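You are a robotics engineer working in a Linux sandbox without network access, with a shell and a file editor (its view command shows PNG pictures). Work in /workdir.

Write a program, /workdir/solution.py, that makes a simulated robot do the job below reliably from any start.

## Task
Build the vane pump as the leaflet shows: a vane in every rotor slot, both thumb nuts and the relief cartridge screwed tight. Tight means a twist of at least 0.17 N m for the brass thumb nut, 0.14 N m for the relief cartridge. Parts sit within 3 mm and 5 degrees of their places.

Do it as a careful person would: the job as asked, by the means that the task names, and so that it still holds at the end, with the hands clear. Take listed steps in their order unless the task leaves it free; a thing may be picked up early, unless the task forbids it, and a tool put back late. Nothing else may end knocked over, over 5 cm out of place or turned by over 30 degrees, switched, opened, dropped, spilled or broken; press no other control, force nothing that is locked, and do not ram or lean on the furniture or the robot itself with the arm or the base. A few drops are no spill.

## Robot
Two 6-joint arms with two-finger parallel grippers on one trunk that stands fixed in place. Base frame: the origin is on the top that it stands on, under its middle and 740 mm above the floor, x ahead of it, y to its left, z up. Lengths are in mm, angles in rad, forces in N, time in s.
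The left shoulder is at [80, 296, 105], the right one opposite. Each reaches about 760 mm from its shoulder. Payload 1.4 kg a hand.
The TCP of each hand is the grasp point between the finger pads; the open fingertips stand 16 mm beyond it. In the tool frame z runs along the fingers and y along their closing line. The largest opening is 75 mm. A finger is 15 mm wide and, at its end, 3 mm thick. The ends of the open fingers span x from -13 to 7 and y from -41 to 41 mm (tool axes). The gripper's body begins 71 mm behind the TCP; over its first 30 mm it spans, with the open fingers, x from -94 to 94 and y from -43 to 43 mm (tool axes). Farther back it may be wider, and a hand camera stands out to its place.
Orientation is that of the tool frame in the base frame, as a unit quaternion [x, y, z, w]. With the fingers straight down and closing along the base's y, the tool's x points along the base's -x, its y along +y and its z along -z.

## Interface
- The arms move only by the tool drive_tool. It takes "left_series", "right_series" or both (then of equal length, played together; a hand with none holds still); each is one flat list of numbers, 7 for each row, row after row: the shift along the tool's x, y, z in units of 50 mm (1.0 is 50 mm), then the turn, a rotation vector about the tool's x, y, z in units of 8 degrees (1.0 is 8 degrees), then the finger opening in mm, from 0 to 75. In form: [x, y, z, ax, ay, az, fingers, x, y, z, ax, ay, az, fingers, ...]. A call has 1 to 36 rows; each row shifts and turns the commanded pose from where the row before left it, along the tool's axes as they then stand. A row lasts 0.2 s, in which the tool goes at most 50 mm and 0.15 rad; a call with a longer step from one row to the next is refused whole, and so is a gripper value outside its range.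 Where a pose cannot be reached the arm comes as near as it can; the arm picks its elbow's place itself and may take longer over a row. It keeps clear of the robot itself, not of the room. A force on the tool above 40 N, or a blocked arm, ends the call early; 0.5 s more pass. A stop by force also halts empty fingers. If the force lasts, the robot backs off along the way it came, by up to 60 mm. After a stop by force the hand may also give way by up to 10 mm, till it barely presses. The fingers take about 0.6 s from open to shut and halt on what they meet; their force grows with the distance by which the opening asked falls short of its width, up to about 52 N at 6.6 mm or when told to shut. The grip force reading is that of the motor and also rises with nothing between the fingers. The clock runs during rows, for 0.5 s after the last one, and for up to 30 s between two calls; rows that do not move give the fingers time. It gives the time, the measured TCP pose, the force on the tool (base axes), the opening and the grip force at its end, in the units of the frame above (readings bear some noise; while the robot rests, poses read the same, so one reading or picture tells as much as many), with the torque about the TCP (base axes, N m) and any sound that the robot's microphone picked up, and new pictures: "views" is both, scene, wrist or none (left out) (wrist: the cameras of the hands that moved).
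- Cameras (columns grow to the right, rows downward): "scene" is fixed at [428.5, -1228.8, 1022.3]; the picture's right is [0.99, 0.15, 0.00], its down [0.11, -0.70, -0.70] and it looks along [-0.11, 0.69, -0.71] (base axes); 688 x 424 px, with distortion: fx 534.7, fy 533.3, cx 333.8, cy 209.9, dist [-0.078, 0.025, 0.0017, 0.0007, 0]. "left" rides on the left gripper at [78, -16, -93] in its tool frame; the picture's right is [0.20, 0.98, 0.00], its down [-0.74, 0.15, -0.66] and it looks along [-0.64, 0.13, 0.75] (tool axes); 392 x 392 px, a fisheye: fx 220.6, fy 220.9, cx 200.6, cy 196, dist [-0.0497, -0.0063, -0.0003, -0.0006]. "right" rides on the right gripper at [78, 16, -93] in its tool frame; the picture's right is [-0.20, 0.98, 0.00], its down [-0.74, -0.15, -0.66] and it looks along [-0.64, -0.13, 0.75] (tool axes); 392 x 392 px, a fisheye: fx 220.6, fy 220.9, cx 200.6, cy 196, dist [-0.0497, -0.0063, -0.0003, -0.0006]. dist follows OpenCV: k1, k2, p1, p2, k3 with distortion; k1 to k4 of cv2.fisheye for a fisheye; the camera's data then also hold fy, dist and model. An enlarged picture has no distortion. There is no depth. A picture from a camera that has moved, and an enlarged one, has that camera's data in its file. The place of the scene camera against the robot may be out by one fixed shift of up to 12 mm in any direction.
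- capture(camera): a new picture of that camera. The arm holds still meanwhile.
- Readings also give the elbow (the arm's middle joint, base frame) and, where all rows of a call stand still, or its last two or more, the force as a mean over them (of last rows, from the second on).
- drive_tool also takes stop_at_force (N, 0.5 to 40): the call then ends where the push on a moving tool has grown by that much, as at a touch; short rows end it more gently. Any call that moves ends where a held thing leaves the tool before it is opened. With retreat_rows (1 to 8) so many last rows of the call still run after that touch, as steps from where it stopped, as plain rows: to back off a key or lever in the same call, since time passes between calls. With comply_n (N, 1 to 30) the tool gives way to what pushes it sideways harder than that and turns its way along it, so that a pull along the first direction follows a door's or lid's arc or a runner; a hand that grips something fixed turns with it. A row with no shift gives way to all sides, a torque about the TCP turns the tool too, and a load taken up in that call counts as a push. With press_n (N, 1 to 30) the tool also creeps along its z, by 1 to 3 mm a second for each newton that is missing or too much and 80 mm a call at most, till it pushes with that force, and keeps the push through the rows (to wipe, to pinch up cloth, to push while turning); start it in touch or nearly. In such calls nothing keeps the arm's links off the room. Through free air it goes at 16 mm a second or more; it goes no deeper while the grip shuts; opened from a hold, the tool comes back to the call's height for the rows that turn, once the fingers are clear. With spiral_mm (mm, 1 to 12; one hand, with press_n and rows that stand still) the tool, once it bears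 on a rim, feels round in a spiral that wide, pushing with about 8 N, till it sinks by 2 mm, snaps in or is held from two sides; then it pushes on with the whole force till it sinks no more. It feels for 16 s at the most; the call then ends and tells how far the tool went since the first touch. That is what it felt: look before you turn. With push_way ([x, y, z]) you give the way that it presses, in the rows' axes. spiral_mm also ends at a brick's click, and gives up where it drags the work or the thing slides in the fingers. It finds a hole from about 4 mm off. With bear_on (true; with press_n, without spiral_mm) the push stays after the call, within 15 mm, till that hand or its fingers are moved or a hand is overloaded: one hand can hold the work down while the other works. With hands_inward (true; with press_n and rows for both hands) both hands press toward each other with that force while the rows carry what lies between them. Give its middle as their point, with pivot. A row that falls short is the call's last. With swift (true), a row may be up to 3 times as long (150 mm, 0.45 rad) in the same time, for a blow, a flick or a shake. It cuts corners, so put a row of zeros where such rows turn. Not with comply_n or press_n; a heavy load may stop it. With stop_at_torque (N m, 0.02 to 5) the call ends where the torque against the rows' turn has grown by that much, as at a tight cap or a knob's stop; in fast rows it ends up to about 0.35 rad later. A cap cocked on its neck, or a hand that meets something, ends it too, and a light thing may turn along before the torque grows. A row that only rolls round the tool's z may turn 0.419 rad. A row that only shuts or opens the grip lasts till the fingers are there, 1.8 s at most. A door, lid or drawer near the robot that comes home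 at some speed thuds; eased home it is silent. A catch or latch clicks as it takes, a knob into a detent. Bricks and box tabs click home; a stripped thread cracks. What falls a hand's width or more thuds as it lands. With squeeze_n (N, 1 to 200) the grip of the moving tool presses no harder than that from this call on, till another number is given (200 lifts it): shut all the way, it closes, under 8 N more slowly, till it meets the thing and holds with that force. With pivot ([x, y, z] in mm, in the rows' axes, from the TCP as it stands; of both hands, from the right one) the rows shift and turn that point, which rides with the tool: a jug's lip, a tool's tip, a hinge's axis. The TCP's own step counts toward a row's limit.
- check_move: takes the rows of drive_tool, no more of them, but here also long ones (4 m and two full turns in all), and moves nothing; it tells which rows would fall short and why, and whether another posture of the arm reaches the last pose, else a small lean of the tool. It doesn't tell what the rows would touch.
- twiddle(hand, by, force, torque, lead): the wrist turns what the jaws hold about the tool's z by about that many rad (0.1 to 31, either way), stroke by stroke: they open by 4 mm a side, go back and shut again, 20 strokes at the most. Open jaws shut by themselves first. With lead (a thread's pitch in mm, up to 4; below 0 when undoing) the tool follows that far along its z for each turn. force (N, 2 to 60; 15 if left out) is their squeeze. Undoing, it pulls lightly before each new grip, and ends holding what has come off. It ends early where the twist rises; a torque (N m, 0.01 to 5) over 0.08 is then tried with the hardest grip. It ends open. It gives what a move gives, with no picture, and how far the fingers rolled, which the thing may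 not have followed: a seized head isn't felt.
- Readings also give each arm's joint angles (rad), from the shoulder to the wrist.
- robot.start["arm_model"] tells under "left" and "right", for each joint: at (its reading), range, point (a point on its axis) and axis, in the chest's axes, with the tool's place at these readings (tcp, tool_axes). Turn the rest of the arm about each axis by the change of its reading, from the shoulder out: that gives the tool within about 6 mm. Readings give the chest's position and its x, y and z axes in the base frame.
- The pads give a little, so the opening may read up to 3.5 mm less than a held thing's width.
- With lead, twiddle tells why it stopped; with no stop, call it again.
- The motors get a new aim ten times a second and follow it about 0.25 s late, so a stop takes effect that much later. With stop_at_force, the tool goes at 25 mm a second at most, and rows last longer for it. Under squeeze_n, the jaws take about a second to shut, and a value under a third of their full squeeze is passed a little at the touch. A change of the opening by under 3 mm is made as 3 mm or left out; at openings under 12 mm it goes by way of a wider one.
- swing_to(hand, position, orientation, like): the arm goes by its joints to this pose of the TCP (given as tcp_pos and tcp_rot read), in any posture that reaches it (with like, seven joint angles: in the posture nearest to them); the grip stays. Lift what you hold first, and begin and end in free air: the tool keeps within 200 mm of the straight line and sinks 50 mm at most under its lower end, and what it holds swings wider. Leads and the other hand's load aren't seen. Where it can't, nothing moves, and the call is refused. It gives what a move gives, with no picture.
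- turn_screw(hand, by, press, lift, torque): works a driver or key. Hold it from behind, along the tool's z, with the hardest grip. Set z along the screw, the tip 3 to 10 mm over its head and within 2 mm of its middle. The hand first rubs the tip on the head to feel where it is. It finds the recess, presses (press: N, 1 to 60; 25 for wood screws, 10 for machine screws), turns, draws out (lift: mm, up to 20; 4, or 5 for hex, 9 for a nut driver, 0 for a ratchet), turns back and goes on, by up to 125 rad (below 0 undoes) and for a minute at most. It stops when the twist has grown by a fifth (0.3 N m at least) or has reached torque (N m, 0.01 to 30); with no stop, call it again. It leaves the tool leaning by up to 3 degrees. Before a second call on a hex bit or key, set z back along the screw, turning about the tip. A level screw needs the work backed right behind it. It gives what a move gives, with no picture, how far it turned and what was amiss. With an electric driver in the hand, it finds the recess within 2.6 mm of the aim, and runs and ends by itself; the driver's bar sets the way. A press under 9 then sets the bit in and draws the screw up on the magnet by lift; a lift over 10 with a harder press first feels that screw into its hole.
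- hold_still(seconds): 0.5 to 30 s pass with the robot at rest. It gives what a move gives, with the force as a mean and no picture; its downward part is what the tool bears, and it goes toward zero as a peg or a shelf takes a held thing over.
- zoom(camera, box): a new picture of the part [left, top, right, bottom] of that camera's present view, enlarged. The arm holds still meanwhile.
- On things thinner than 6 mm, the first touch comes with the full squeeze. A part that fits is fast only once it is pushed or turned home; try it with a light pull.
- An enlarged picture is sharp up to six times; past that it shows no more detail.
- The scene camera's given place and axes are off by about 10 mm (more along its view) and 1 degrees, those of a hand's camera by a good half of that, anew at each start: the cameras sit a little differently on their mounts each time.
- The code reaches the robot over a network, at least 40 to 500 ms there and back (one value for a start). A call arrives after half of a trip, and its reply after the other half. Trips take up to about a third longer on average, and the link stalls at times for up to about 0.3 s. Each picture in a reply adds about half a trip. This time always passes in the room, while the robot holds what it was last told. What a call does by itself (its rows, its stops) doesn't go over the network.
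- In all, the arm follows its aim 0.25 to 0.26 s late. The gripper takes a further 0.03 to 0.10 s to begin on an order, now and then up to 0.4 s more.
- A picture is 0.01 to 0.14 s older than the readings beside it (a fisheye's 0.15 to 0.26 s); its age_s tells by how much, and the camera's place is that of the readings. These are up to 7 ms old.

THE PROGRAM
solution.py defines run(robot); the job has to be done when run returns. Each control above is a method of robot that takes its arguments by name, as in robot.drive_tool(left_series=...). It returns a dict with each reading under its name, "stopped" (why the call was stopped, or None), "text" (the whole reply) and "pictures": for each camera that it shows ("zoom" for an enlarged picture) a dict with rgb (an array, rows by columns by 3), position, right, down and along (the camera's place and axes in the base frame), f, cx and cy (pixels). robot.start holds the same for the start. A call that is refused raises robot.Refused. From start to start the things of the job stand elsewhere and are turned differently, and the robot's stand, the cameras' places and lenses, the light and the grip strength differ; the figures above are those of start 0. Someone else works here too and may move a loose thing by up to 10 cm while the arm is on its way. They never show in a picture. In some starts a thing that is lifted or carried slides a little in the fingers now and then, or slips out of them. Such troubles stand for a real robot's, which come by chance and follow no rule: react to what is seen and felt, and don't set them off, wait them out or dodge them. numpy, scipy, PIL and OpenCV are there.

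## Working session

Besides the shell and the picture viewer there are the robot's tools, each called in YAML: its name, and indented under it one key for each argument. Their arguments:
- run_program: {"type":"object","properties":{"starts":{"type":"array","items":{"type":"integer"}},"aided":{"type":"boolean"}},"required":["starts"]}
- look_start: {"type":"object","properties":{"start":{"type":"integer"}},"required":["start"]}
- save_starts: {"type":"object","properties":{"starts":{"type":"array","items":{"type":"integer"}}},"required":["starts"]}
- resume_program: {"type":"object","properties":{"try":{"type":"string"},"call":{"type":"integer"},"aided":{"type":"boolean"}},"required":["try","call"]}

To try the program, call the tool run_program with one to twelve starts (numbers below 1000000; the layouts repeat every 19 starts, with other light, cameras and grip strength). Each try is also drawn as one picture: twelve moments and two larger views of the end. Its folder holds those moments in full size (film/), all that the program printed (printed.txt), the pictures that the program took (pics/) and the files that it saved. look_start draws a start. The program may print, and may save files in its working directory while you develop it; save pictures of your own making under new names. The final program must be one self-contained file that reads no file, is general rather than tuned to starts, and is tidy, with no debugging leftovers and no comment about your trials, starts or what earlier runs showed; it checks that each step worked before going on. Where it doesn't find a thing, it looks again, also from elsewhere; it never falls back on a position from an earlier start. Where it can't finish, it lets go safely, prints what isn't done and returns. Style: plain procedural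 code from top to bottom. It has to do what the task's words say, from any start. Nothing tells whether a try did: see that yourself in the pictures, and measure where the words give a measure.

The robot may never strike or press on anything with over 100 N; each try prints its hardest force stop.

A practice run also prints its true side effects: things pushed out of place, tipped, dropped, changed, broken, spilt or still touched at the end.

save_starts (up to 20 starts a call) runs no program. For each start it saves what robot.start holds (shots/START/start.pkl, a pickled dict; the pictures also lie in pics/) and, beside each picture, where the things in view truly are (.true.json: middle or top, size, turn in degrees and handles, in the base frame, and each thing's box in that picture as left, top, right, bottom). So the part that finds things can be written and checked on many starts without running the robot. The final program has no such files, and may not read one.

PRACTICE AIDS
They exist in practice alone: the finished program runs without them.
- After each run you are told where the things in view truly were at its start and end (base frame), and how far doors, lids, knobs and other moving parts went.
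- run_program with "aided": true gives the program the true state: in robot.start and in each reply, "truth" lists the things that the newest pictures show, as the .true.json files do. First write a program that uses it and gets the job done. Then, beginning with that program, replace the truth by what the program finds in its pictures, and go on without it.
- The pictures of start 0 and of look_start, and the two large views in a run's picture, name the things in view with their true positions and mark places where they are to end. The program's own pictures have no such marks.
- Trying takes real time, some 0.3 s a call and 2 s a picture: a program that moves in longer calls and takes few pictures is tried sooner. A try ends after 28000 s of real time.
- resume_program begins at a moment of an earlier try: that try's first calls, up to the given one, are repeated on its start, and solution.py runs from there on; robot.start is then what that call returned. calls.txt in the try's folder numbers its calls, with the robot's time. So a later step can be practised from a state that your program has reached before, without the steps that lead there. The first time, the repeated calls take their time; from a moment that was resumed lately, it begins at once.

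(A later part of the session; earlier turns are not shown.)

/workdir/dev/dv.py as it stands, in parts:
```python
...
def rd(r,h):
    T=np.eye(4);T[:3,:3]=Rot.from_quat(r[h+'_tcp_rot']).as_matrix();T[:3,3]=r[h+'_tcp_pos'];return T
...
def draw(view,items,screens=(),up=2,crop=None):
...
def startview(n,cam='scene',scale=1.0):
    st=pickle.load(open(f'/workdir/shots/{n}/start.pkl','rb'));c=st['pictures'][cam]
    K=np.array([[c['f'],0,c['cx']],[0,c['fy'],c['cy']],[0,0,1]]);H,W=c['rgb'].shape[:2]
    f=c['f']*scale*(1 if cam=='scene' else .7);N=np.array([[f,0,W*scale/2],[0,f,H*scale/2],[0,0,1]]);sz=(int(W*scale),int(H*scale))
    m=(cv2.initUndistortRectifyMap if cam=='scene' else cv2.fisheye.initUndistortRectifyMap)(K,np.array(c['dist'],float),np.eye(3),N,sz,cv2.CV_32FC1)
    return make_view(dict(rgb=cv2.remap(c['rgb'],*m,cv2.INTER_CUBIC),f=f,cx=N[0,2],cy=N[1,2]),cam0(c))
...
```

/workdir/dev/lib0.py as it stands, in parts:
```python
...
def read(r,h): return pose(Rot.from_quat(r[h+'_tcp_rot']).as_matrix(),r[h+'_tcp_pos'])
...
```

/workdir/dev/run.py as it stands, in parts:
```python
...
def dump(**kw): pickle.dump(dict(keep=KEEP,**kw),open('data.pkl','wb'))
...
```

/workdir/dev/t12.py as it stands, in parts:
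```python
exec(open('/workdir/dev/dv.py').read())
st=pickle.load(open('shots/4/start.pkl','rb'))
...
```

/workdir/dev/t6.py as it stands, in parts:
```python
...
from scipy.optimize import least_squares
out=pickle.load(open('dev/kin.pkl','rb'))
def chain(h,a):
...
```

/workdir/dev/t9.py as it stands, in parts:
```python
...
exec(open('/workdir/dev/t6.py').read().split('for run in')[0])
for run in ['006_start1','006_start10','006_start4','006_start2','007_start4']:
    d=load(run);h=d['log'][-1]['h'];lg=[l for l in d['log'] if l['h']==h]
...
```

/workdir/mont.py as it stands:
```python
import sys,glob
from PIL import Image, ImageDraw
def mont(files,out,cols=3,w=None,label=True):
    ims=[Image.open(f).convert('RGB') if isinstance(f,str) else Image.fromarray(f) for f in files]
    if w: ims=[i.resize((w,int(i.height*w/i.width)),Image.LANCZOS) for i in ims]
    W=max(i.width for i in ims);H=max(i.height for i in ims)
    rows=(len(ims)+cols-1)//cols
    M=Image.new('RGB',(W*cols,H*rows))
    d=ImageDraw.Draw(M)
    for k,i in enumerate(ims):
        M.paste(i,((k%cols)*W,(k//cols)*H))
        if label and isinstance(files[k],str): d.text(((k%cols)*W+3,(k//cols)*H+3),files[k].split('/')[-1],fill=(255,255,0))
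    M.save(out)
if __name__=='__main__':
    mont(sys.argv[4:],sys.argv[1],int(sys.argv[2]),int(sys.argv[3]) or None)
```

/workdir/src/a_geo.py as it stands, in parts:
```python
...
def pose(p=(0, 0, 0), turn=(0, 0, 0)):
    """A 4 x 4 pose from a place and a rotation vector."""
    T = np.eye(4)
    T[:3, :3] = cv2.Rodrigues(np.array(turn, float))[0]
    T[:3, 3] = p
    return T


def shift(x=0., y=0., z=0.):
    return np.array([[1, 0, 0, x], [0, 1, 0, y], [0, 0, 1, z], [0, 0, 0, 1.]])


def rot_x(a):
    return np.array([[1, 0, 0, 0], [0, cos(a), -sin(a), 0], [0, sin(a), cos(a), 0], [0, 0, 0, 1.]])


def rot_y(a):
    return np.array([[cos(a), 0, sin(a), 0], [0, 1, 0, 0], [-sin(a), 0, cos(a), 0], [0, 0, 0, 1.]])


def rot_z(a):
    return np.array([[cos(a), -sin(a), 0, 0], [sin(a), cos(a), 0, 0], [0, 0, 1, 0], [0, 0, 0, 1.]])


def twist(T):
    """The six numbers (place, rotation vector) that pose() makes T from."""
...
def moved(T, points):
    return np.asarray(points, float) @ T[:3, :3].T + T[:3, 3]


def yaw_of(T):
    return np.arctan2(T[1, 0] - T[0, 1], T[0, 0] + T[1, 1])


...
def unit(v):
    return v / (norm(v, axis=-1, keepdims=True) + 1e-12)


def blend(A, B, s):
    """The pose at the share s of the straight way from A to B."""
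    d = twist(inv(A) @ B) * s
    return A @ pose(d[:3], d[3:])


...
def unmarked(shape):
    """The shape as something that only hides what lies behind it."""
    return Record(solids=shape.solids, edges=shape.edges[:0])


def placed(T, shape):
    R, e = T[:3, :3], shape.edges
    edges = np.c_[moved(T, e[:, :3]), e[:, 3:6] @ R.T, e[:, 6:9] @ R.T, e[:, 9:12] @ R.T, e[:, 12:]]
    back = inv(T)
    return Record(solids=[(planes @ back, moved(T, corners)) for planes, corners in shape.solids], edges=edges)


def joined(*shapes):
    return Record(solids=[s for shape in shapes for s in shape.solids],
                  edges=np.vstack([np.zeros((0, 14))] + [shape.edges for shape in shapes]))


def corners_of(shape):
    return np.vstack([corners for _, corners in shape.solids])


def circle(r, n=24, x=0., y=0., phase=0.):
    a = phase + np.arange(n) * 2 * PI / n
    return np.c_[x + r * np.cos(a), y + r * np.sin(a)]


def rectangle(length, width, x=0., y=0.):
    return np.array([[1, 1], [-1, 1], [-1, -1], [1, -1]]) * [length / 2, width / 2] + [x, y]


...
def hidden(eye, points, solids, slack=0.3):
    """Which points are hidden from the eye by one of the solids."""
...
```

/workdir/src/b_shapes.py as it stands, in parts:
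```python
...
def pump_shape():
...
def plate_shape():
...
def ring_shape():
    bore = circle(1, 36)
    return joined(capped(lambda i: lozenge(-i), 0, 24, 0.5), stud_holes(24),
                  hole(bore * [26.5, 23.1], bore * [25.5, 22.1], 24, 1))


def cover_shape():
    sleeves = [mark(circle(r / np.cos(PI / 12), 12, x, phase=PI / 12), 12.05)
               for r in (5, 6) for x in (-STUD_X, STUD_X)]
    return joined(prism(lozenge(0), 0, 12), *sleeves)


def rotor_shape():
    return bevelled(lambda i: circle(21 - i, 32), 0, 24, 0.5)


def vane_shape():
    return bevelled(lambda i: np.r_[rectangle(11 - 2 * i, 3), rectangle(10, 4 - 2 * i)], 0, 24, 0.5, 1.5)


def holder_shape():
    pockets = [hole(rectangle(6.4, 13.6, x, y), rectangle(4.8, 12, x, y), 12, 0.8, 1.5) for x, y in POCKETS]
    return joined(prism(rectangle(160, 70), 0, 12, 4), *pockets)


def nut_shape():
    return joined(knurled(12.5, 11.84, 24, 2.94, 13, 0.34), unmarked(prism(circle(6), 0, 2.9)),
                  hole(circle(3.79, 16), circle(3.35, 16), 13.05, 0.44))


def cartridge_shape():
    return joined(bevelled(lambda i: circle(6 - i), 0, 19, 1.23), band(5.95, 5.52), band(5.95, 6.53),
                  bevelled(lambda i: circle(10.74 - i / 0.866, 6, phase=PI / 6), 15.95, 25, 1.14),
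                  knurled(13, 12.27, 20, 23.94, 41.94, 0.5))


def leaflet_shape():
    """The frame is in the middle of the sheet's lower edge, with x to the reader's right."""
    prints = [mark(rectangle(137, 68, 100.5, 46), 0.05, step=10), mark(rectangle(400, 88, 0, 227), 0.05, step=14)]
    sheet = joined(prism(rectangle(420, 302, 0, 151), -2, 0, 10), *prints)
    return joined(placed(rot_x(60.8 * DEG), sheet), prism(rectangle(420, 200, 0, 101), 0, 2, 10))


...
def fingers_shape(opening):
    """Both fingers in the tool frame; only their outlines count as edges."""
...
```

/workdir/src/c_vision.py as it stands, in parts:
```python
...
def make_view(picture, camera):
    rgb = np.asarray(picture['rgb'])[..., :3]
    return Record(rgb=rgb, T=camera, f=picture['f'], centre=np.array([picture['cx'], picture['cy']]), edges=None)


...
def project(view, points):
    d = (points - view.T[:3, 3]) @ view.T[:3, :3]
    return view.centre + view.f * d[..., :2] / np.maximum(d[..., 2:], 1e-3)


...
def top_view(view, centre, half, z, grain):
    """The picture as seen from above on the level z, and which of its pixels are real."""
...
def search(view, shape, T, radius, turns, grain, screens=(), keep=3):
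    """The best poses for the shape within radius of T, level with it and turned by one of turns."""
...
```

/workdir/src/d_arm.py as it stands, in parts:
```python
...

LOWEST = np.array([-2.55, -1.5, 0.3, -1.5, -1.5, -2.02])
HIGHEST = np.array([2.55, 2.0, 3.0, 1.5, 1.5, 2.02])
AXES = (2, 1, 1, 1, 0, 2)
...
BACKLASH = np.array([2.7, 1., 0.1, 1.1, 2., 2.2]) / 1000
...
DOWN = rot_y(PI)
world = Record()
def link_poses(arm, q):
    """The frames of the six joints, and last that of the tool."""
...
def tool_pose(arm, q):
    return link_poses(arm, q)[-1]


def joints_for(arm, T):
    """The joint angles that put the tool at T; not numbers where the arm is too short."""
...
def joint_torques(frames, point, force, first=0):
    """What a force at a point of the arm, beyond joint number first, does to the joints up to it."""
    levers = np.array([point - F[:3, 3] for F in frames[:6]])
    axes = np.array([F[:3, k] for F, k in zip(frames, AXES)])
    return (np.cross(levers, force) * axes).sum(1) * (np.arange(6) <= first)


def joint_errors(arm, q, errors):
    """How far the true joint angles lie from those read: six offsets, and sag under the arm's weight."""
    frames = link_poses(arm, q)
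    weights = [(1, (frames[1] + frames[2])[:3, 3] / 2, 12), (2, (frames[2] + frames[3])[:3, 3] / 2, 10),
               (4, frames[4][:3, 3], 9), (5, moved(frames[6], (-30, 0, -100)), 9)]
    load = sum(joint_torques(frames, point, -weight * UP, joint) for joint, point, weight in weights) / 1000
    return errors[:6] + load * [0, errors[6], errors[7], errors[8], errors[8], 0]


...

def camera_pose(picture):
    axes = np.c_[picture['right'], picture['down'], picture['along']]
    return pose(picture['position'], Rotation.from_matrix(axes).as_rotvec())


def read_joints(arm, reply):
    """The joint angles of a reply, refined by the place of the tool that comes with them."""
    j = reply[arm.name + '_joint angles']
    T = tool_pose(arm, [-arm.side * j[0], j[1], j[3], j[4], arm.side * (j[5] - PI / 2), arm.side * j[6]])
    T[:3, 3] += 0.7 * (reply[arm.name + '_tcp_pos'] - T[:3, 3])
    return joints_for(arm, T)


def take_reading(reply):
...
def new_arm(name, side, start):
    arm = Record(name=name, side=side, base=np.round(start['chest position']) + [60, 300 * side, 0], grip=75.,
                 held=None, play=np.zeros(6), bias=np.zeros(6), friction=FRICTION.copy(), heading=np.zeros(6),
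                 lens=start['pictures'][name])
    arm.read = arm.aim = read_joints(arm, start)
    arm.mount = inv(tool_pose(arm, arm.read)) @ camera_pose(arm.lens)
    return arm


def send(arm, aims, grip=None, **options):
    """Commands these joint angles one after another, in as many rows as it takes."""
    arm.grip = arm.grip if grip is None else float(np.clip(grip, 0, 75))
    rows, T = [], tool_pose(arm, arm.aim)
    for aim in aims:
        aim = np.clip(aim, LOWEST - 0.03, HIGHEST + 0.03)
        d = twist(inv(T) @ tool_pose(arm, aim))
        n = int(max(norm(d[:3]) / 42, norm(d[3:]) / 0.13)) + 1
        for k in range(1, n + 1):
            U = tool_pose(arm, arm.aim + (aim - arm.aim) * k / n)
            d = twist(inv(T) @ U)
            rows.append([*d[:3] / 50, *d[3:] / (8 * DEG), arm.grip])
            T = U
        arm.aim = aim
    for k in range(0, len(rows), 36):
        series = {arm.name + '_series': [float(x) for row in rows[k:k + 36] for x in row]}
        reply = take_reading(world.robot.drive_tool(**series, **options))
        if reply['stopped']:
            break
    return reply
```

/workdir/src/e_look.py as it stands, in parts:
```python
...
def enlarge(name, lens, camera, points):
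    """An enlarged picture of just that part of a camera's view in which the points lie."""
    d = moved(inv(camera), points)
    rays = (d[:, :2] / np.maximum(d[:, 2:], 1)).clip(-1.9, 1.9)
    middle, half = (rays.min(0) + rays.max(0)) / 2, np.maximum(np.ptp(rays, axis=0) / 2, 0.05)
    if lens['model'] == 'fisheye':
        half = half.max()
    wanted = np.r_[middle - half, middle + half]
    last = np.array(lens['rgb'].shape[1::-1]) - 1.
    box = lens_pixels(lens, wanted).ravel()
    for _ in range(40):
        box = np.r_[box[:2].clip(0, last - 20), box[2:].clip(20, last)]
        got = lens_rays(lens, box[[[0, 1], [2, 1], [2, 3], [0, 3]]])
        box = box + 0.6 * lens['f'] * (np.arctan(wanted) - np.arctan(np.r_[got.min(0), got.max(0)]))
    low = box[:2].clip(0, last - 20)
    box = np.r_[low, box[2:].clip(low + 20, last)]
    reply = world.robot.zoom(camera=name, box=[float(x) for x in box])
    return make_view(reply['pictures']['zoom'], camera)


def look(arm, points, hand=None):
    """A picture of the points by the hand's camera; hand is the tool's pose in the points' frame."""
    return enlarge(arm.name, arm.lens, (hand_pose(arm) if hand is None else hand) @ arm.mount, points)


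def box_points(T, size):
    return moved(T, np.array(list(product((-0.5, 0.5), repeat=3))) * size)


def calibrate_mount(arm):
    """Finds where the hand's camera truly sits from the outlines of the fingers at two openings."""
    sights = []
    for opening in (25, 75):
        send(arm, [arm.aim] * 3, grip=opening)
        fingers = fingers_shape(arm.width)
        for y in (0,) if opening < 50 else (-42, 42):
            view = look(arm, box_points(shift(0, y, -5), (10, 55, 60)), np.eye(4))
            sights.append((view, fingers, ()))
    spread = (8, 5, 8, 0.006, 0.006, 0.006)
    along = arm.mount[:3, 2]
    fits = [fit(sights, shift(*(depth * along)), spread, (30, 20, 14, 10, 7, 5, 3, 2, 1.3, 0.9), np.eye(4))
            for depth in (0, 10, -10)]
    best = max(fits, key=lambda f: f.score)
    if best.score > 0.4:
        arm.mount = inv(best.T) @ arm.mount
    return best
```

```bash
cd /workdir; python - <<'E'
s=open('src/d_arm.py').read()
s=s.replace('''LOWEST = np.array([-2.55, -1.5, 0.3, -1.5, -1.5, -2.02])
HIGHEST = np.array([2.55, 2.0, 3.0, 1.5, 1.5, 2.02])''','''LOWEST = np.array([-2.5, -1.5, 0.32, -1.5, -1.5, -2.02])
HIGHEST = np.array([2.5, 2.0, 3.0, 1.505, 1.5, 2.02])''')
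a=s.index('def joint_errors');b=s.index('def read_joints') if s.index('def read_joints')<s.index('def camera_pose') else s.index('def camera_pose')
s=s[:a]+'''def joint_errors(arm, q, belief=None):
    """How far the true joint angles lie from those read: six offsets, and sag under the arm's weight."""
    errors = (world.belief if belief is None else belief)[arm.slots]
    frames = link_poses(arm, q)
    weights = [(1, (frames[1] + frames[2])[:3, 3] / 2, 12), (2, (frames[2] + frames[3])[:3, 3] / 2, 10),
               (4, frames[4][:3, 3], 9), (5, moved(frames[6], (-30, 0, -100)), 9)]
    load = sum(joint_torques(frames, point, -weight * UP, joint) for joint, point, weight in weights) / 1000
    return errors[:6] + load * [0, errors[6], errors[7], errors[8], errors[8], 0]


def true_joints(arm, belief=None):
    return arm.read - arm.play + joint_errors(arm, arm.read, belief)


def hand_pose(arm, belief=None):
    return tool_pose(arm, true_joints(arm, belief))


def slack(arm, q):
    """How far the true angles q are from the nearest stop of a joint; below zero beyond it."""
    if np.isnan(q[0]):
        return -1.
    errors = world.belief[arm.slots]
    q = q - errors[:6] - np.array([0, 8, 0, 0, 0, 0]) * errors[6] - np.array([0, 0, 5.6, 0, 0, 0]) * errors[7]
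    return min((q - LOWEST).min(), (HIGHEST - q).min())


'''+s[b:]
s=s.replace("lens=start['pictures'][name])","lens=start['pictures'][name], slots=slice(3, 12) if side > 0 else slice(12, 21))")
s=s.replace("np.clip(aim, LOWEST - 0.03, HIGHEST + 0.03)","np.clip(aim, LOWEST - 0.025, HIGHEST + 0.025)")
open('src/d_arm.py','w').write(s)
E
cat > src/e_plan.py <<'E'


# ---------------------------------------------------------------- keeping clear of things
# An arm is taken as a set of balls (x, y, z, radius), and all else as convex solids whose faces
# look along BEARINGS.

BEARINGS = np.vstack([np.c_[circle(cos(a), n), np.full(n, sin(a))]
                      for a, n in ((0, 16), (29.2 * DEG, 8), (60 * DEG, 4), (PI / 2, 1))])
LEVERS = np.array([450, 450, 350, 260, 200, 110])  # how far a rad of each joint moves the hand
MARGIN = 14.
CLUTTER = 30.  # loose things stay below this height


def bounds(points, yaw=0., grow=0.):
    normals = BEARINGS @ rot_z(yaw)[:3, :3].T
    return np.c_[normals, -(points @ normals.T).max(0) - grow]


def level_bounds(z):
    return np.tile([0, 0, 1, -z], (len(BEARINGS), 1))


def balls_between(a, b, radius, n):
    return np.c_[np.linspace(a, b, n), np.full(n, radius)]


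def moved_balls(T, balls):
    return np.c_[moved(T, balls[:, :3]), balls[:, 3]]


def ball_gap(a, b):
    return (norm(a[:, None, :3] - b[:, :3], axis=2) - a[:, 3:] - b[:, 3]).min()


def link_balls(frames):
    """Balls for the base and upper arm (the first seven), the forearm and the wrist."""
    base, shoulder, elbow, pitch, yaw = (F[:3, 3] for F in frames[:5])
    return np.vstack([[*base[:2], 85, 50], balls_between(shoulder, elbow, 46, 6), balls_between(elbow, pitch, 52, 6),
                      balls_between(pitch, yaw, 45, 2)])


def hand_balls(arm, opening, load=None):
    """Balls for the hand at this opening and for the points of its load, in the tool frame."""
    rows = [[x, y, -83, 24] for x in (-76, -54, -32, -10) for y in (-30, 0, 30)]
    rows += [[-44, 0, -122, 38], [-44, 0, -152, 38], [20, 0, -112, 20], [50, 0, -108, 22], [*arm.mount[:3, 3], 26]]
    for z in (14.8, 11, 6, 0, -7, -14, -22, -32, -44, -57):
        front, pad, outer, back = (np.interp(-z, -FINGER[:, 0], column) for column in FINGER.T[1:])
        for s in np.linspace(0, 1, int((front - back) / (4.5 + (16 - z) / 8)) + 2):
            r = max(1.2, (outer - pad) / 2 * (1 - 0.7 * s))
            x = front - r / 2 + s * (back - front + r)
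            rows += [[x, side * (opening / 2 + pad + r), z, r] for side in (-1, 1)]
    return np.vstack([rows] + ([] if load is None else [np.c_[load, np.zeros(len(load))]]))


def box_grid(shape):
    """Points that fill the box round a shape."""
    corners = corners_of(shape)
    ticks = [np.linspace(a, b, int((b - a) / 13) + 2) for a, b in zip(corners.min(0), corners.max(0))]
    return np.array(list(product(*ticks)))


def room_for(arm, opening=None, but=(), floor=CLUTTER):
    """What the arm has to keep clear of, apart from the things in but."""
    solids = [level_bounds(floor), bounds(np.r_[np.c_[circle(48), np.zeros(24)], np.c_[circle(36, x=-30), np.full(24, 700)]])]
    solids += [bounds(np.c_[rectangle(90, 210, *a.base[:2]), np.full(4, 22)]) for a in world.arms]
    for thing in world.things:
        if thing.T is not None and not any(thing is other for other in [*but] + [a.held for a in world.arms]):
            solids += [bounds(moved(thing.T, corners), yaw_of(thing.T), thing.doubt) for corners in thing.kind.blocks]
    other = world.arms[arm is world.arms[0]]
    frames = link_poses(other, true_joints(other))
    load = None if arm.held is None else moved(arm.held.in_hand, box_grid(arm.held.kind.shape))
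    return Record(planes=np.vstack(solids).astype(np.float32).T,
                  hand=hand_balls(arm, arm.width if opening is None else opening, load),
                  other=np.r_[link_balls(frames), moved_balls(frames[6], hand_balls(other, other.width)[:17]),
                              [[*moved(frames[6], (-15, y, -20)), 42] for y in (-30, 30)]])


def gaps(arm, q, room):
    """How far the arm at q is from each solid of the room, from the other arm and from itself."""
    frames = link_poses(arm, q)
    links, hand = link_balls(frames), moved_balls(frames[6], room.hand)
    balls = np.r_[links[2:], hand].astype(np.float32)
    depth = (balls[:, :3] @ room.planes[:3] + room.planes[3]).reshape(len(balls), -1, len(BEARINGS)).max(2)
    return np.r_[(depth - balls[:, 3:]).min(0), ball_gap(balls, room.other) - 15, ball_gap(hand, links[:6])]


def distance(a, b):
    return norm((a - b) * LEVERS)


def way_is_free(arm, a, b, room, ends):
    """Whether the straight way between joint angles keeps the margin, or gains it near the ends."""
    n = int(distance(a, b) / 14) + 2
    for k in sorted(range(n), key=lambda k: -(k & -k)):
        q = a + (b - a) * k / (n - 1)
        need = np.min([gap - 1.5 + 0.15 * distance(q, end) for end, gap in ends], axis=0).clip(None, MARGIN)
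        if (gaps(arm, q, room) < need).any():
            return False
    return True


def raised(arm, q, height):
    """The joint angles that lift the tool so much higher, leaning it outward where they must."""
    T = shift(0, 0, height) @ tool_pose(arm, q)
    outward = rot_z(q[0])
    for lean in np.arange(0, 0.9, 0.05):
        U = shift(*T[:3, 3]) @ outward @ rot_y(-lean) @ outward.T @ shift(*-T[:3, 3]) @ T
        up = joints_for(arm, U)
        if slack(arm, up) > 0:
            return up
    return q


def tucked(swing, roll=0.):
    return np.array([swing, -0.42, 1.82, 1.42, 0, roll])


def route(arm, goal, start=None):
    """Joint angles by way of which the arm gets to the goal, or None."""
    start = true_joints(arm) if start is None else start
    room = room_for(arm)
    ends = [(q, gaps(arm, q, room)) for q in (start, goal)]
    stops = [[q, *(raised(arm, q, h) for h in (25, 55, 100)), tucked(q[0], q[5]), tucked(q[0])] for q in (start, goal)]
    lift = max(tool_pose(arm, q)[2, 3] for q in (start, goal))
    for q, own in zip((start, goal), stops):
        own += [raised(arm, q, lift + h - tool_pose(arm, q)[2, 3]) for h in (0, 25)]
    chance = np.random.default_rng(0)
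    known = {}

    def free(a, b):
        key = a.tobytes() + b.tobytes()
        if key not in known:
            known[key] = way_is_free(arm, a, b, room, ends)
        return known[key]

    for _ in range(4):
        ways = [[start, a, b, goal] for a, b in product(*stops)]
        for way in sorted(ways, key=lambda way: sum(map(distance, way, way[1:]))):
            if free(*way[:2]) and free(*way[2:]) and free(*way[1:3]):
                return [b for a, b in zip(way, way[1:]) if distance(a, b) > 0.5]
        for own in stops:
            guesses = [own[chance.integers(len(own))] + chance.normal(0, [0.3, 0.3, 0.3, 0.3, 0.15, 0.6]) for _ in range(10)]
            own += [q for q in guesses if slack(arm, q) > 0]
    return None


# ---------------------------------------------------------------- moving
# The joints trail their command by their friction, so the command is put ahead by that much.

class Trouble(Exception):
    """A step did not work."""


def follow(arm, path, grip=None, **options):
    """Moves through a list of true joint angles, a row for each."""
    aims, last = [], true_joints(arm)
    for q in path:
        arm.heading = np.where(abs(q - last) > 3e-4, np.sign(q - last), arm.heading)
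        aims.append(q - joint_errors(arm, q) + arm.bias + arm.heading * (arm.friction + BACKLASH))
        last = q
    return send(arm, aims, grip, **options)


def travel(arm, goal, grip=None):
    """Moves through free air to the true joint angles goal."""
    way = route(arm, goal)
    if way is None:
        raise Trouble('the %s arm finds no free way' % arm.name)
    path = [true_joints(arm)]
    for q in way:
        n = int(max(distance(path[-1], q) / 34, abs(q - path[-1]).max() / 0.085)) + 2
        path += [path[-1] + (q - path[-1]) * (1 - cos(PI * (k + 1) / n)) / 2 for k in range(n)]
    if follow(arm, path[1:] + [goal], grip)['stopped']:
        raise Trouble('the %s arm was stopped on its way' % arm.name)


def line(arm, T, step=10., grip=None, **options):
    """Moves the tool straight to T, by so many mm a row."""
    A = hand_pose(arm)
    d = twist(inv(A) @ T)
    n = int(max(norm(d[:3]), 80 * norm(d[3:])) / step) + 1
    path = [joints_for(arm, blend(A, T, k / n)) for k in range(1, n + 1)]
    if np.isnan(path).any():
        raise Trouble('a place is beyond the reach of the %s arm' % arm.name)
    return follow(arm, path + path[-1:], grip, **options)
E
git mv 2>/dev/null; mv src/e_look.py src/f_look.py
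cat >> src/f_look.py <<'E'


# ---------------------------------------------------------------- learning the arms' errors
# world.belief holds the pump's x, y and yaw, then nine errors for each arm. Each sight of the pump,
# or of a thing that stands level on the table, corrects it.

ERROR_SPREAD = [0.025] * 6 + [0.0015, 0.003, 0.005]
MODEL_NOISE = np.diag([0.5, 0.5, 0.5, 0.003, 0.003, 0.003]) ** 2


def pump_pose(belief=None):
    x, y, yaw = (world.belief if belief is None else belief)[:3]
    return shift(x, y) @ rot_z(yaw)


def levelled(T, z=0.):
    return shift(*T[:2, 3], z) @ rot_z(yaw_of(T))


def learn(arm, found, expected, rows=range(6)):
    """Corrects the belief by a fit made from the arm's present pose; expected(belief, T) is where the thing is."""
    in_hand, rows = inv(hand_pose(arm)) @ found.T, list(rows)

    def miss(belief):
        T = hand_pose(arm, belief) @ in_hand
        return twist(inv(expected(belief, T)) @ T)[rows]

    belief, P = world.belief, world.belief_cov
    noise = (4 * found.cov + MODEL_NOISE)[np.ix_(rows, rows)]
    for _ in range(3):
        now = miss(belief)
        H = np.array([(miss(belief + 1e-5 * e) - now) / 1e-5 for e in np.eye(len(belief))]).T
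        surprise = now + H @ (world.belief - belief)
        weight = inv(H @ P @ H.T + noise)
        belief = world.belief - P @ H.T @ weight @ surprise
    if surprise @ weight @ surprise > 12 * len(rows):
        return False
    world.belief, world.belief_cov = belief, P - P @ H.T @ weight @ H @ P
    found.T = hand_pose(arm) @ in_hand
    return True
E
cat > dev/t13.py <<'E'
exec(open('/workdir/dev/dv.py').read())
out=pickle.load(open('dev/kin.pkl','rb'))
for run in sorted({o.run for o in out}):
    oo=[o for o in out if o.run==run];h=oo[0].h
    st=pickle.load(open('shots/1/start.pkl','rb'))
    world.arms=[new_arm('left',1,st),new_arm('right',-1,st)];arm=world.arms[h=='right']
    P0=oo[0].T
    world.belief=np.r_[P0[:2,3],yaw_of(P0),np.tile(np.r_[np.zeros(8),.012],2)];world.belief_cov=np.diag(np.r_[30,30,.1,ERROR_SPREAD,ERROR_SPREAD]**2)
    mount=inv(rd(oo[0].r,h))@oo[0].cam
    M={'006_start10':(3.7,1.2,-12.1),'006_start18':(-.3,3.8,-3.7),'006_start2':(2,6.9,-4.5),'006_start4':(-5.1,2.1,-14.5),'006_start9':(-.9,6.2,-12.8)}[run]
    arm.mount=mount@pose(M,(.002,0,0));E=[]
    for o in [oo[i] for i in np.random.default_rng(0).permutation(len(oo))]:
        i=oo.index(o) if False else [k for k,x in enumerate(oo) if x is o][0]
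        take_reading(oo[max(i-1,0)].r);arm.play*=0;take_reading(o.r)
        f=Record(T=hand_pose(arm)@arm.mount@inv(o.cam)@o.T,cov=o.cov)
        e=twist(inv(pump_pose())@f.T);t=time.time()
        ok=learn(arm,f,lambda b,T:pump_pose(b));E.append(np.r_[norm(e[:3]),norm(e[3:])/DEG,ok])
    E=np.array(E);print(run,'%.2fs'%(time.time()-t),E[:8,0],E[:8,1],'late',E[8:].mean(0),E[8:].max(0),world.belief[arm.slots]*1000)
E
python dev/t13.py
```

```text
Traceback (most recent call last):
  File "/workdir/dev/t13.py", line 10, in <module>
    M={'006_start10':(3.7,1.2,-12.1),'006_start18':(-.3,3.8,-3.7),'006_start2':(2,6.9,-4.5),'006_start4':(-5.1,2.1,-14.5),'006_start9':(-.9,6.2,-12.8)}[run]
      ~~~~~~~~~~~~~~~~~~~~~~~~~~~~~~~~~~~~~~~~~~~~~~~~~~~~~~~~~~~~~~~~~~~~~~~~~~~~~~~~~~~~~~~~~~~~~~~~~~~~~~~~~~~~~~~~~~~~~~~~~~~~~~~~~~~~~~~~~~~~~~~~~^^^^^
KeyError: '006_start1'
```

```bash
cd /workdir; sed -i "s/for run in sorted({o.run for o in out}):/for run in sorted({o.run for o in out}-{'006_start1'}):/" dev/t13.py; python dev/t13.py
```

```text
006_start10 0.03s [16.05  0.76  2.94  1.83  0.98  1.07  0.36  1.49] [2.23 0.58 0.82 0.61 0.26 0.35 0.18 0.37] late [0.99 0.33 1.  ] [2.16 0.72 1.  ] [ 10.97  -7.52  -0.82  32.47 -28.71  -3.13   0.74   1.01   8.06]
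006_start18 0.03s [7.79 5.35 1.74 1.38 1.47 0.88 2.96 1.47] [2.16 0.68 0.38 0.26 0.2  0.25 0.8  0.45] late [0.86 0.33 1.  ] [1.52 0.53 1.  ] [  6.27 -37.22   9.52  23.9  -10.03  24.78   2.75   3.81   8.11]
006_start2 0.03s [22.96  3.29  1.67  1.76  7.07  3.13  0.28  0.48] [4.45 0.55 0.18 0.32 0.68 0.45 0.38 0.32] late [0.98 0.22 1.  ] [2.86 0.35 1.  ] [-35.9   39.18  -1.44  38.13  40.34  18.27  -0.65  -0.09  10.69]
006_start4 0.04s [11.58  1.22  1.65  1.05  1.3   1.21  0.92  1.  ] [1.05 0.45 0.11 0.31 0.36 0.73 0.48 0.34] late [0.79 0.38 1.  ] [2.03 0.69 1.  ] [ -1.18 -14.54  13.94   0.24  12.02  12.11   0.98  -0.05   7.45]
006_start9 0.02s [7.33 0.73 0.28 1.21 1.21 1.25 0.35 0.45] [2.36 0.21 0.42 0.3  0.21 0.31 0.11 0.08] late [0.84 0.16 1.  ] [1.95 0.3  1.  ] [-0.49 -0.75 18.01 24.29 -8.61  1.97 -0.27  0.2  11.22]
```

```bash
cd /workdir; cat > dev/t14.py <<'E'
exec(open('/workdir/dev/dv.py').read())
PUMP=pump_shape();LEAF=leaflet_shape()
def blobs(mask,least):
    n,lab,stats,cent=cv2.connectedComponentsWithStats(mask.astype(np.uint8))
    return [(stats[k,4],cent[k]) for k in np.argsort(-stats[:,4]) if k and stats[k,4]>least]
res={};ims=[]
for n in range(19):
    if n==14: continue
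    v=startview(n);t=time.time()
    c=np.array([350,0.]);g=4.
    rgb,real=top_view(v,c,400,30,g);r,gr,b=np.moveaxis(rgb.astype(float),2,0)
    mask=real&(b>1.7*r+8)&(b>1.05*gr)
    mask=cv2.morphologyEx(mask.astype(np.uint8),cv2.MORPH_CLOSE,np.ones((3,3)))
    B=[(a*g*g,c+(p-100)*g) for a,p in blobs(mask,1500/g/g) if a*g*g<20000]
    out=[]
    for a,p in B[:5]:
        bs=search(v,PUMP,shift(*p),50,np.arange(0,360,7.5)*DEG,2.5)
        f=max([fit([(v,PUMP,[])],T,[20,20,15,.02,.02,.1],widths=(3,2,1.3,.9)) for _,T in bs],key=lambda f:f.score)
        out.append((f.score,bs[0][0],a,f))
    out.sort(key=lambda o:-o[0])
    if not out: print(n,'none');continue
    P=out[0][3].T
    L=[]
    for dx,dy in product((-210,),(-60,60)):
        T=levelled(P)@shift(dx,dy)@rot_z(0)
        L+=search(v,LEAF,levelled(P)@shift(dy,210),70,np.arange(-21,22,3)*DEG,5.)
    l=max([fit([(v,LEAF,[])],T,[20,20,15,.02,.02,.1],widths=(6,4,3,2,1.5)) for _,T in L],key=lambda f:f.score)
    print(n,['%.2f/%.2f/%d'%o[:3] for o in out],P[:3,3].round(),round(yaw_of(P)/DEG),'leaf %.2f'%l.score,(inv(levelled(P))@l.T)[:3,3].round(),round(yaw_of(inv(P)@l.T)/DEG),'%.1fs'%(time.time()-t))
    res[n]=(P,l.T)
    im=draw(v,[(PUMP,P),(LEAF,l.T)],up=1);u=project(v,moved(P,[0,100,50])).astype(int).clip([130,110],[688-130,424-110]);ims.append(im[u[1]-110:u[1]+110,u[0]-130:u[0]+130])
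pickle.dump(res,open('dev/pl.pkl','wb'));mont(ims,'v/a.png',6)
E
python dev/t14.py
```

```text
0 ['0.31/0.32/9984'] [ 314. -177.   11.] -44 leaf 0.45 [ 84. 150.  17.] 0 1.5s
1 ['0.33/0.31/8608'] [298. -32.   6.] -88 leaf 0.49 [  1. 223.   4.] 0 1.4s
2 ['0.35/0.39/2752'] [ 295. -170.   -4.] -90 leaf 0.49 [ 26. 226.  -6.] 0 1.0s
3 ['0.31/0.34/7696'] [ 331. -181.    7.] -44 leaf 0.47 [-17. 171.   8.] -3 1.1s
4 ['0.36/0.32/7984'] [ 328. -209.    5.] -44 leaf 0.57 [ 16. 225.   7.] 0 1.2s
5 ['0.33/0.26/10688'] [309. -97.  18.] -45 leaf 0.35 [  2. 217.  23.] -3 1.1s
6 none
7 none
8 ['0.27/0.27/9728'] [ 327. -162.   -6.] -46 leaf 0.35 [ -6. 240. -26.] -2 1.1s
9 ['0.33/0.39/7840'] [287. -62.   4.] -90 leaf 0.51 [ 22. 226.   0.] 0 1.0s
10 ['0.38/0.34/8576'] [ 298. -136.    7.] -89 leaf 0.56 [ 16. 189.   6.] -8 1.1s
11 ['0.36/0.32/11968'] [388. 171.   7.] -134 leaf 0.52 [-42. 223.  13.] 0 1.1s
12 ['0.37/0.30/2272'] [ 342. -116.   19.] -45 leaf 0.41 [  0. 196.  26.] 0 1.2s
13 ['0.31/0.30/9696'] [324. -97.  -4.] -45 leaf 0.26 [ 20. 223.   1.] 0 1.1s
15 ['0.34/0.33/2224', '0.19/0.18/2528'] [325. -98.   4.] -46 leaf 0.50 [ 19. 202.   9.] -6 1.7s
16 none
17 ['0.23/0.24/3248', '0.23/0.17/1808'] [ 344. -202.   -0.] -45 leaf 0.45 [ 19. 222.   3.] 0 1.8s
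18 ['0.33/0.35/7696'] [ 322. -195.    4.] -45 leaf 0.51 [ 11. 219.   4.] 1 1.2s
```

```bash
cd /workdir; python - <<'E'
exec(open('/workdir/dev/dv.py').read())
mont([startview(n).rgb for n in (6,7,16,12)],'v/a.png',2)
E
```

```text
(no output)
```

View /workdir/v/a.png

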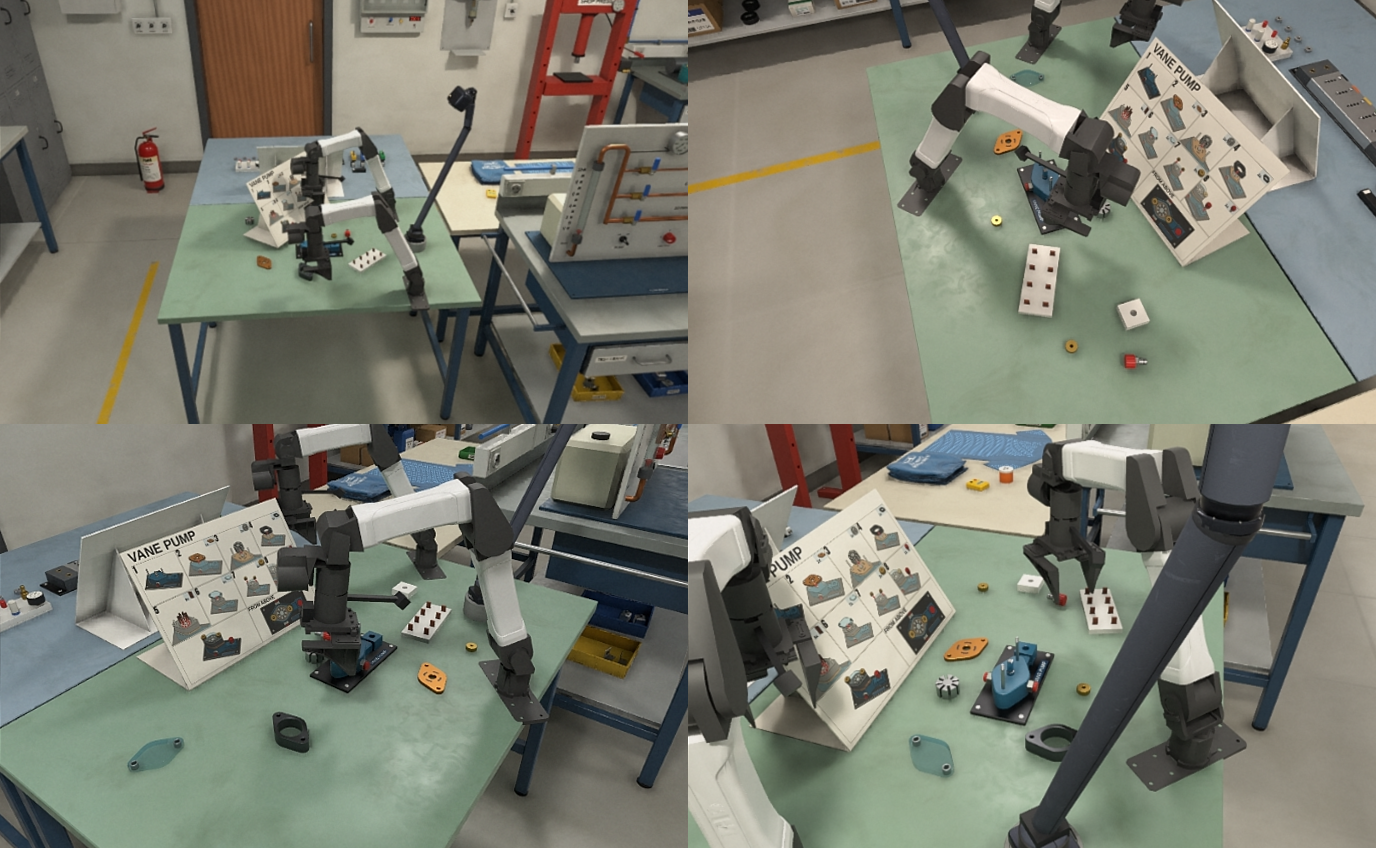

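```bash
cd /workdir; python - <<'E'
s=open('src/e_plan.py').read()
s=s.replace('''    solids = [level_bounds(floor), bounds(np.r_[np.c_[circle(48), np.zeros(24)], np.c_[circle(36, x=-30), np.full(24, 700)]])]
''','''    mast = np.vstack([np.c_[circle(r, x=x), np.full(24, z)] for x, z, r in ((0, 70, 48), (-60, 700, 30), (-300, 700, 30))])
    solids = [level_bounds(floor), bounds(mast)]
''')
open('src/e_plan.py','w').write(s)
s=open('src/b_shapes.py').read()
s+='''

def kind_of(name, shape, period=2 * PI, blocks=None, **more):
    """A kind of thing. It looks the same after a turn by period; blocks are the corners of its bulk."""
    return Record(name=name, shape=shape, period=period, blocks=blocks or [corners_of(shape)], **more)


PUMP = kind_of('pump body', pump_shape())
PUMP.blocks = [corners for _, corners in PUMP.shape.solids if corners[:, 2].max() > 11 or np.ptp(corners[:, 0]) > 50]
LEAFLET = kind_of('leaflet', leaflet_shape())
HOLDER = kind_of('vane holder', holder_shape(), PI)
PLATE = kind_of('port plate', plate_shape(), PI)
ROTOR = kind_of('rotor', rotor_shape(), PI / 4)
RING = kind_of('cam ring', ring_shape(), PI)
VANE = kind_of('vane', vane_shape(), PI)
COVER = kind_of('cover', cover_shape(), PI)
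NUT = kind_of('thumb nut', nut_shape(), PI / 12)
CARTRIDGE = kind_of('relief cartridge', cartridge_shape(), PI / 3)
'''
open('src/b_shapes.py','w').write(s)
s=open('src/f_look.py').read()
s=s.replace('''    return make_view(reply['pictures']['zoom'], camera)
''','''    return make_view(reply['pictures']['zoom'], camera)
''')
s=s.replace("    return best\n","")
s+='''

# ---------------------------------------------------------------- looking at things

def new_thing(kind, T, doubt):
    """doubt is how far (mm) the thing may be from T."""
    thing = Record(kind=kind, T=T, doubt=doubt, in_hand=None, fitted=False)
    world.things.append(thing)
    return thing


def screens_for(arm, thing=None):
    """The shapes that may hide the thing from the hand's camera."""
    hand = hand_pose(arm)
    if arm.held is not None:
        arm.held.T = hand @ arm.held.in_hand
    others = [other for other in world.things if other is not thing and other.T is not None and other.kind is not COVER
              and other.doubt < 12]
    return [placed(hand, fingers_shape(arm.width))] + [placed(t.T, unmarked(t.kind.shape)) for t in others]


def points_of(thing, grow=0.):
    corners = corners_of(thing.kind.shape)
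    return moved(thing.T, np.vstack([corners + grow * way for way in np.r_[np.eye(3), -np.eye(3)]]))


def view_joints(arm, point, away, lean=0., side=0., roll=0.):
    """The joint angles from which the camera sees the point from so far away, if they are free."""
    bearing = np.arctan2(*(point - arm.base)[1::-1])
    in_tool = arm.mount[:3, 3] + away * unit(np.array([-0.5, 0.1 * arm.side, 0.86]))
    T = shift(*point) @ rot_z(bearing) @ rot_y(-lean) @ rot_x(side) @ rot_z(roll) @ DOWN @ shift(*-in_tool)
    q = joints_for(arm, T)
    if slack(arm, q) < 0.01 or gaps(arm, q, room_for(arm)).min() < MARGIN:
        return None
    tall = [placed(t.T, unmarked(t.kind.shape)) for t in world.things if t.kind is LEAFLET]
    return None if hidden((T @ arm.mount)[:3, 3], np.array([point]), joined(*tall).solids)[0] else q


def go_to_view(arm, point, away, side=0., rolls=(0, 0.8, -0.8, 1.6, -1.6)):
    """Brings the camera to about so far from the point, as upright as it can. Tells whether it could."""
    for farther, lean, roll in product((1, 1.2, 1.5, 1.9, 2.4), (0, 0.15, 0.3, 0.5, 0.7), rolls):
        q = view_joints(arm, point, away * farther, lean, side, roll)
        if q is not None and route(arm, q) is not None:
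            travel(arm, q)
            return True
    return False


def best_fit(sights, starts, spread, widths=(5, 3, 2, 1.3, 0.9, 0.7)):
    return max((fit(sights, T, spread, widths) for T in starts), key=lambda found: found.score)


def sight_pump(arm, view=None):
    """Measures where the pump is against the hand, and learns from it."""
    pump = world.pump
    view = view or look(arm, points_of(pump, 3 + min(pump.doubt + arm.doubt, 25)))
    screens = screens_for(arm, pump)
    sights, T = [(view, PUMP.shape, screens)], pump_pose()
    found = fit(sights, T, (4, 4, 4, 0.03, 0.03, 0.03), (8, 5, 3, 2, 1.3, 0.9, 0.7))
    if found.score < 0.33 or arm.doubt > 3:
        starts = [U for z in (0, -arm.doubt / 3, arm.doubt / 3)
                  for _, U in search(view, PUMP.shape, shift(0, 0, z) @ T, 15 + pump.doubt + arm.doubt,
                                     np.arange(-3, 4) * 2.5 * DEG, 1.5, screens, 1)]
        found = best_fit(sights, starts + [found.T], (10, 10, 15, 0.06, 0.06, 0.06), (14, 10, 7, 5, 3, 2, 1.3, 0.9, 0.7))
    note('pump', arm, view, found, T)
    if found.score < 0.25 or not learn(arm, found, lambda belief, T: pump_pose(belief)):
        return None
    pump.T, pump.doubt, arm.doubt = pump_pose(), 0., arm.doubt / 3
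    return found.T


def calibrate_arm(arm):
    """Looks at the pump from several sides."""
    middle = moved(world.pump.T, (20, 0, 40))
    seen = 0
    for away, side, roll in ((300, 0, 0), (260, 0, 1.1), (250, 0.2, -1.1), (240, -0.2, 0.3), (235, 0, 1.9), (235, 0, -1.9)):
        q = next((q for lean in (0, 0.15, 0.3, 0.5, 0.7) for far in (1, 1.3)
                  if (q := view_joints(arm, middle, away * far, lean, side, roll)) is not None), None)
        if q is not None and route(arm, q) is not None:
            travel(arm, q)
            seen += sight_pump(arm) is not None
    return seen


def note(*_):
    pass
'''
open('src/f_look.py','w').write(s)
s=open('src/d_arm.py').read()
s=s.replace("held=None, play","held=None, doubt=25., play")
open('src/d_arm.py','w').write(s)
E
cat > src/g_find.py <<'E'


# ---------------------------------------------------------------- finding things

def blobs(mask, least):
    """The area and middle of each patch of the mask, largest first."""
    _, _, stats, middles = cv2.connectedComponentsWithStats(mask.astype(np.uint8))
    return [(stats[k, 4], middles[k]) for k in np.argsort(-stats[:, 4]) if k and stats[k, 4] > least]


def pumps_in(view, screens):
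    """Fits the pump to each blue patch that lies before the robot."""
    centre, grain = np.array([350., 0.]), 4.
    rgb, real = top_view(view, centre, 400, 30, grain)
    r, g, b = np.moveaxis(rgb.astype(float), 2, 0)
    blue = cv2.morphologyEx((real & (b > 1.6 * r + 6) & (b > g)).astype(np.uint8), cv2.MORPH_CLOSE, np.ones((3, 3)))
    places = [centre + middle * grain - 400 for area, middle in blobs(blue, 60) if area < 2500]
    return [best_fit([(view, PUMP.shape, screens)],
                     [T for _, T in search(view, PUMP.shape, shift(*p), 60, np.arange(48) * 7.5 * DEG, 2.5, screens)],
                     (20, 20, 15, 0.04, 0.04, 0.1), (5, 3, 2, 1.3, 0.9)) for p in places[:4]]


def leaflet_in(view, screens, T, radius):
    starts = [U for x in (-radius, radius) for _, U in
              search(view, LEAFLET.shape, T @ shift(x / 2), radius, np.arange(-7, 8) * 3 * DEG, 4., screens)]
    return best_fit([(view, LEAFLET.shape, screens)], starts, (20, 20, 10, 0.02, 0.02, 0.1), (6, 4, 3, 2, 1.5))


def wide_view(arm):
    camera = hand_pose(arm) @ arm.mount
    return look(arm, moved(camera, np.c_[rectangle(190, 190), np.full(4, 100)]))


def scene_view(points):
    return enlarge('scene', world.scene, camera_pose(world.scene), points)


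def find_pump_and_leaflet():
    """Looks over the bench with all three cameras, with the arms drawn in."""
    for ahead in (0, 250, -250):
        sights = []
        for arm in world.arms:
            travel(arm, tucked(np.arctan2(ahead - arm.base[1], 320)))
        for arm in world.arms:
            sights.append((wide_view(arm), screens_for(arm)))
        sights.append((scene_view(box_points(shift(450, ahead, 130), (500, 700, 260))), []))
        pumps = [found for view, screens in sights for found in pumps_in(view, screens) if found.length > 250]
        pump = max(pumps, key=lambda found: found.score, default=None)
        if pump is None or pump.score < 0.26:
            continue
        leaflets = [leaflet_in(view, screens, levelled(pump.T) @ shift(0, 210), 80) for view, screens in sights]
        note('first', sights, pumps, leaflets)
        leaflet = max(leaflets, key=lambda found: found.score * min(found.length / 800, 1))
        if leaflet.score > 0.2:
            world.belief[:3] = *pump.T[:2, 3], yaw_of(pump.T)
            world.pump = new_thing(PUMP, pump_pose(), 30.)
            world.leaflet = new_thing(LEAFLET, levelled(leaflet.T), 40.)
            return
    raise Trouble('the pump and its leaflet were not found')


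def prepare(robot):
    world.robot, world.things, world.scene = robot, [], robot.start['pictures']['scene']
    world.belief = np.r_[np.zeros(3), np.tile(np.r_[np.zeros(8), 0.01], 2)]
    world.belief_cov = np.diag(np.r_[40, 40, 0.1, ERROR_SPREAD, ERROR_SPREAD] ** 2)
    world.arms = [new_arm('left', 1, robot.start), new_arm('right', -1, robot.start)]
    take_reading(robot.start)
    for arm in world.arms:
        travel(arm, raised(arm, true_joints(arm), 25))
        travel(arm, tucked(arm.read[0]))
        calibrate_mount(arm)
E
cat > dev/run.py <<'E'
# shared by development programs
import sys,os,glob,pickle,time,json,traceback
for _f in sorted(glob.glob('/workdir/src/*.py')): exec(compile(open(_f).read(),_f,'exec'),globals())
np.set_printoptions(precision=2,suppress=True,linewidth=220)
START=int(os.getcwd().split('start')[-1].split('_')[0]) if 'start' in os.getcwd() else -1
_log=open('log.txt','w') if START>=0 else sys.stdout
def log(*a): print('%6.1f'%getattr(world,'reply',{}).get('clock',0),*a,file=_log,flush=True)
KEEP=[];REC=[];NV=[0]
def pack(view): return dict(rgb=cv2.imencode('.png',view.rgb)[1],T=view.T,f=view.f,centre=view.centre)
def keep(tag,view,arm,**kw):
    NV[0]+=1
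    with open('keep.pkl','ab') as f:
        pickle.dump(dict(tag=tag,n=NV[0],view=pack(view),h=arm.name,hand=hand_pose(arm),read=arm.read,play=arm.play,mount=arm.mount,width=arm.width,belief=world.belief,
          things=[(t.kind.name,t.T,t.doubt) for t in world.things],truth=world.reply.get('truth'),clock=world.reply['clock'],**kw),f)
def dump(**kw): pickle.dump(dict(rec=REC,**kw),open('data.pkl','wb'))
def truthT(t): return pose([t['centre'][0],t['centre'][1],t['foot_top_z'][0]],(0,0,t['yaw']*DEG))
def dt(A,B): return twist(inv(A)@B)*[1,1,1,57.3,57.3,57.3]
def note(tag,*a):
    if tag=='first':
        sights,pumps,leaflets=a
        log('pumps',[('%.2f'%p.score,int(p.length),p.T[:3,3].round(),round(yaw_of(p.T)/DEG)) for p in pumps])
        log('leafs',[('%.2f'%p.score,int(p.length),p.T[:3,3].round(),round(yaw_of(p.T)/DEG)) for p in leaflets])
        for (v,_),arm in zip(sights,world.arms+world.arms): keep('first',v,arm)
    elif len(a)==4 and hasattr(a[1],'rgb'):
        arm,view,found,T=a
        keep(tag,view,arm,T=found.T,T0=T,score=found.score)
        log('#%d'%NV[0],tag,arm.name[0],'f%d'%view.f,'score %.2f'%found.score,'len %d'%found.length,dt(T,found.T))
    else: log(tag,*a)
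_send=send
def send(arm,aims,grip=None,**o):
    r0,a0=arm.read,arm.aim
    r=_send(arm,aims,grip,**o)
    REC.append(dict(h=arm.name,a0=a0,aims=np.array(aims),r0=r0,r1=arm.read,heading=arm.heading,clock=r['clock'],o=o,F=r[arm.name+'_contact_force'],held=arm.held is not None))
    if r['stopped']: log('STOPPED',r['stopped'])
    return r
def start_things(n):
    out={}
    for f in glob.glob(f'/workdir/shots/{n%19}/pics/*.true.json'):
        for t in json.load(open(f))['things']: out[(t['name'],tuple(t.get('centre',t.get('top',[]))))]=t
    return list(out.values())
def guarded(body):
    def run(robot):
        try: body(robot)
        except Exception: log(traceback.format_exc());print(traceback.format_exc()[-700:])
        log('cpu',time.process_time());dump()
    return run
E
cat >> dev/dv.py <<'E'
def kept(run):
    out=[]
    with open(glob.glob(f'/workdir/runs/{run}*/keep.pkl')[0] if '/' not in run else run+'/keep.pkl','rb') as f:
        while True:
            try: d=pickle.load(f)
            except EOFError: break
            v=d['view'];d['view']=Record(rgb=cv2.imdecode(v['rgb'],1),T=v['T'],f=v['f'],centre=v['centre'],edges=None);out.append(Record(**d))
    return out
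KINDS={k.name:k for k in (PUMP,LEAFLET,HOLDER,PLATE,ROTOR,RING,VANE,COVER,NUT,CARTRIDGE)}
def dt(A,B): return twist(inv(A)@B)*[1,1,1,57.3,57.3,57.3]
E
sed -i 's#runs/{run}\*/keep.pkl#runs/{run}/keep.pkl#' dev/dv.py
cat > solution.py <<'E'
exec(open('/workdir/dev/run.py').read())
def body(robot):
    prepare(robot)
    find_pump_and_leaflet()
    arm=min(world.arms,key=lambda a:norm(a.base-world.pump.T[:3,3]))
    log('calibrated',calibrate_arm(arm),world.belief[:3],world.belief[arm.slots]*1000)
    for t in start_things(START):
        if 'rotor' in t['name'] and norm(arm.base[:2]-t['centre'][:2])<480:
            thing=new_thing(ROTOR,truthT(t),3)
            for roll,side in ((0,0),(0.9,0),(-0.9,0),(1.8,0),(-1.8,0),(0.4,0.3),(-0.4,-0.3)):
                if go_to_view(arm,np.array(t['centre']),170,side,[roll]):
                    keep('rotor',look(arm,points_of(thing,3)),arm,T=thing.T)
    travel(arm,tucked(arm.read[0]))
run=guarded(body)
E
python -c "exec(open('/workdir/dev/dv.py').read());print(len(PUMP.blocks))"
```

```text
12
```

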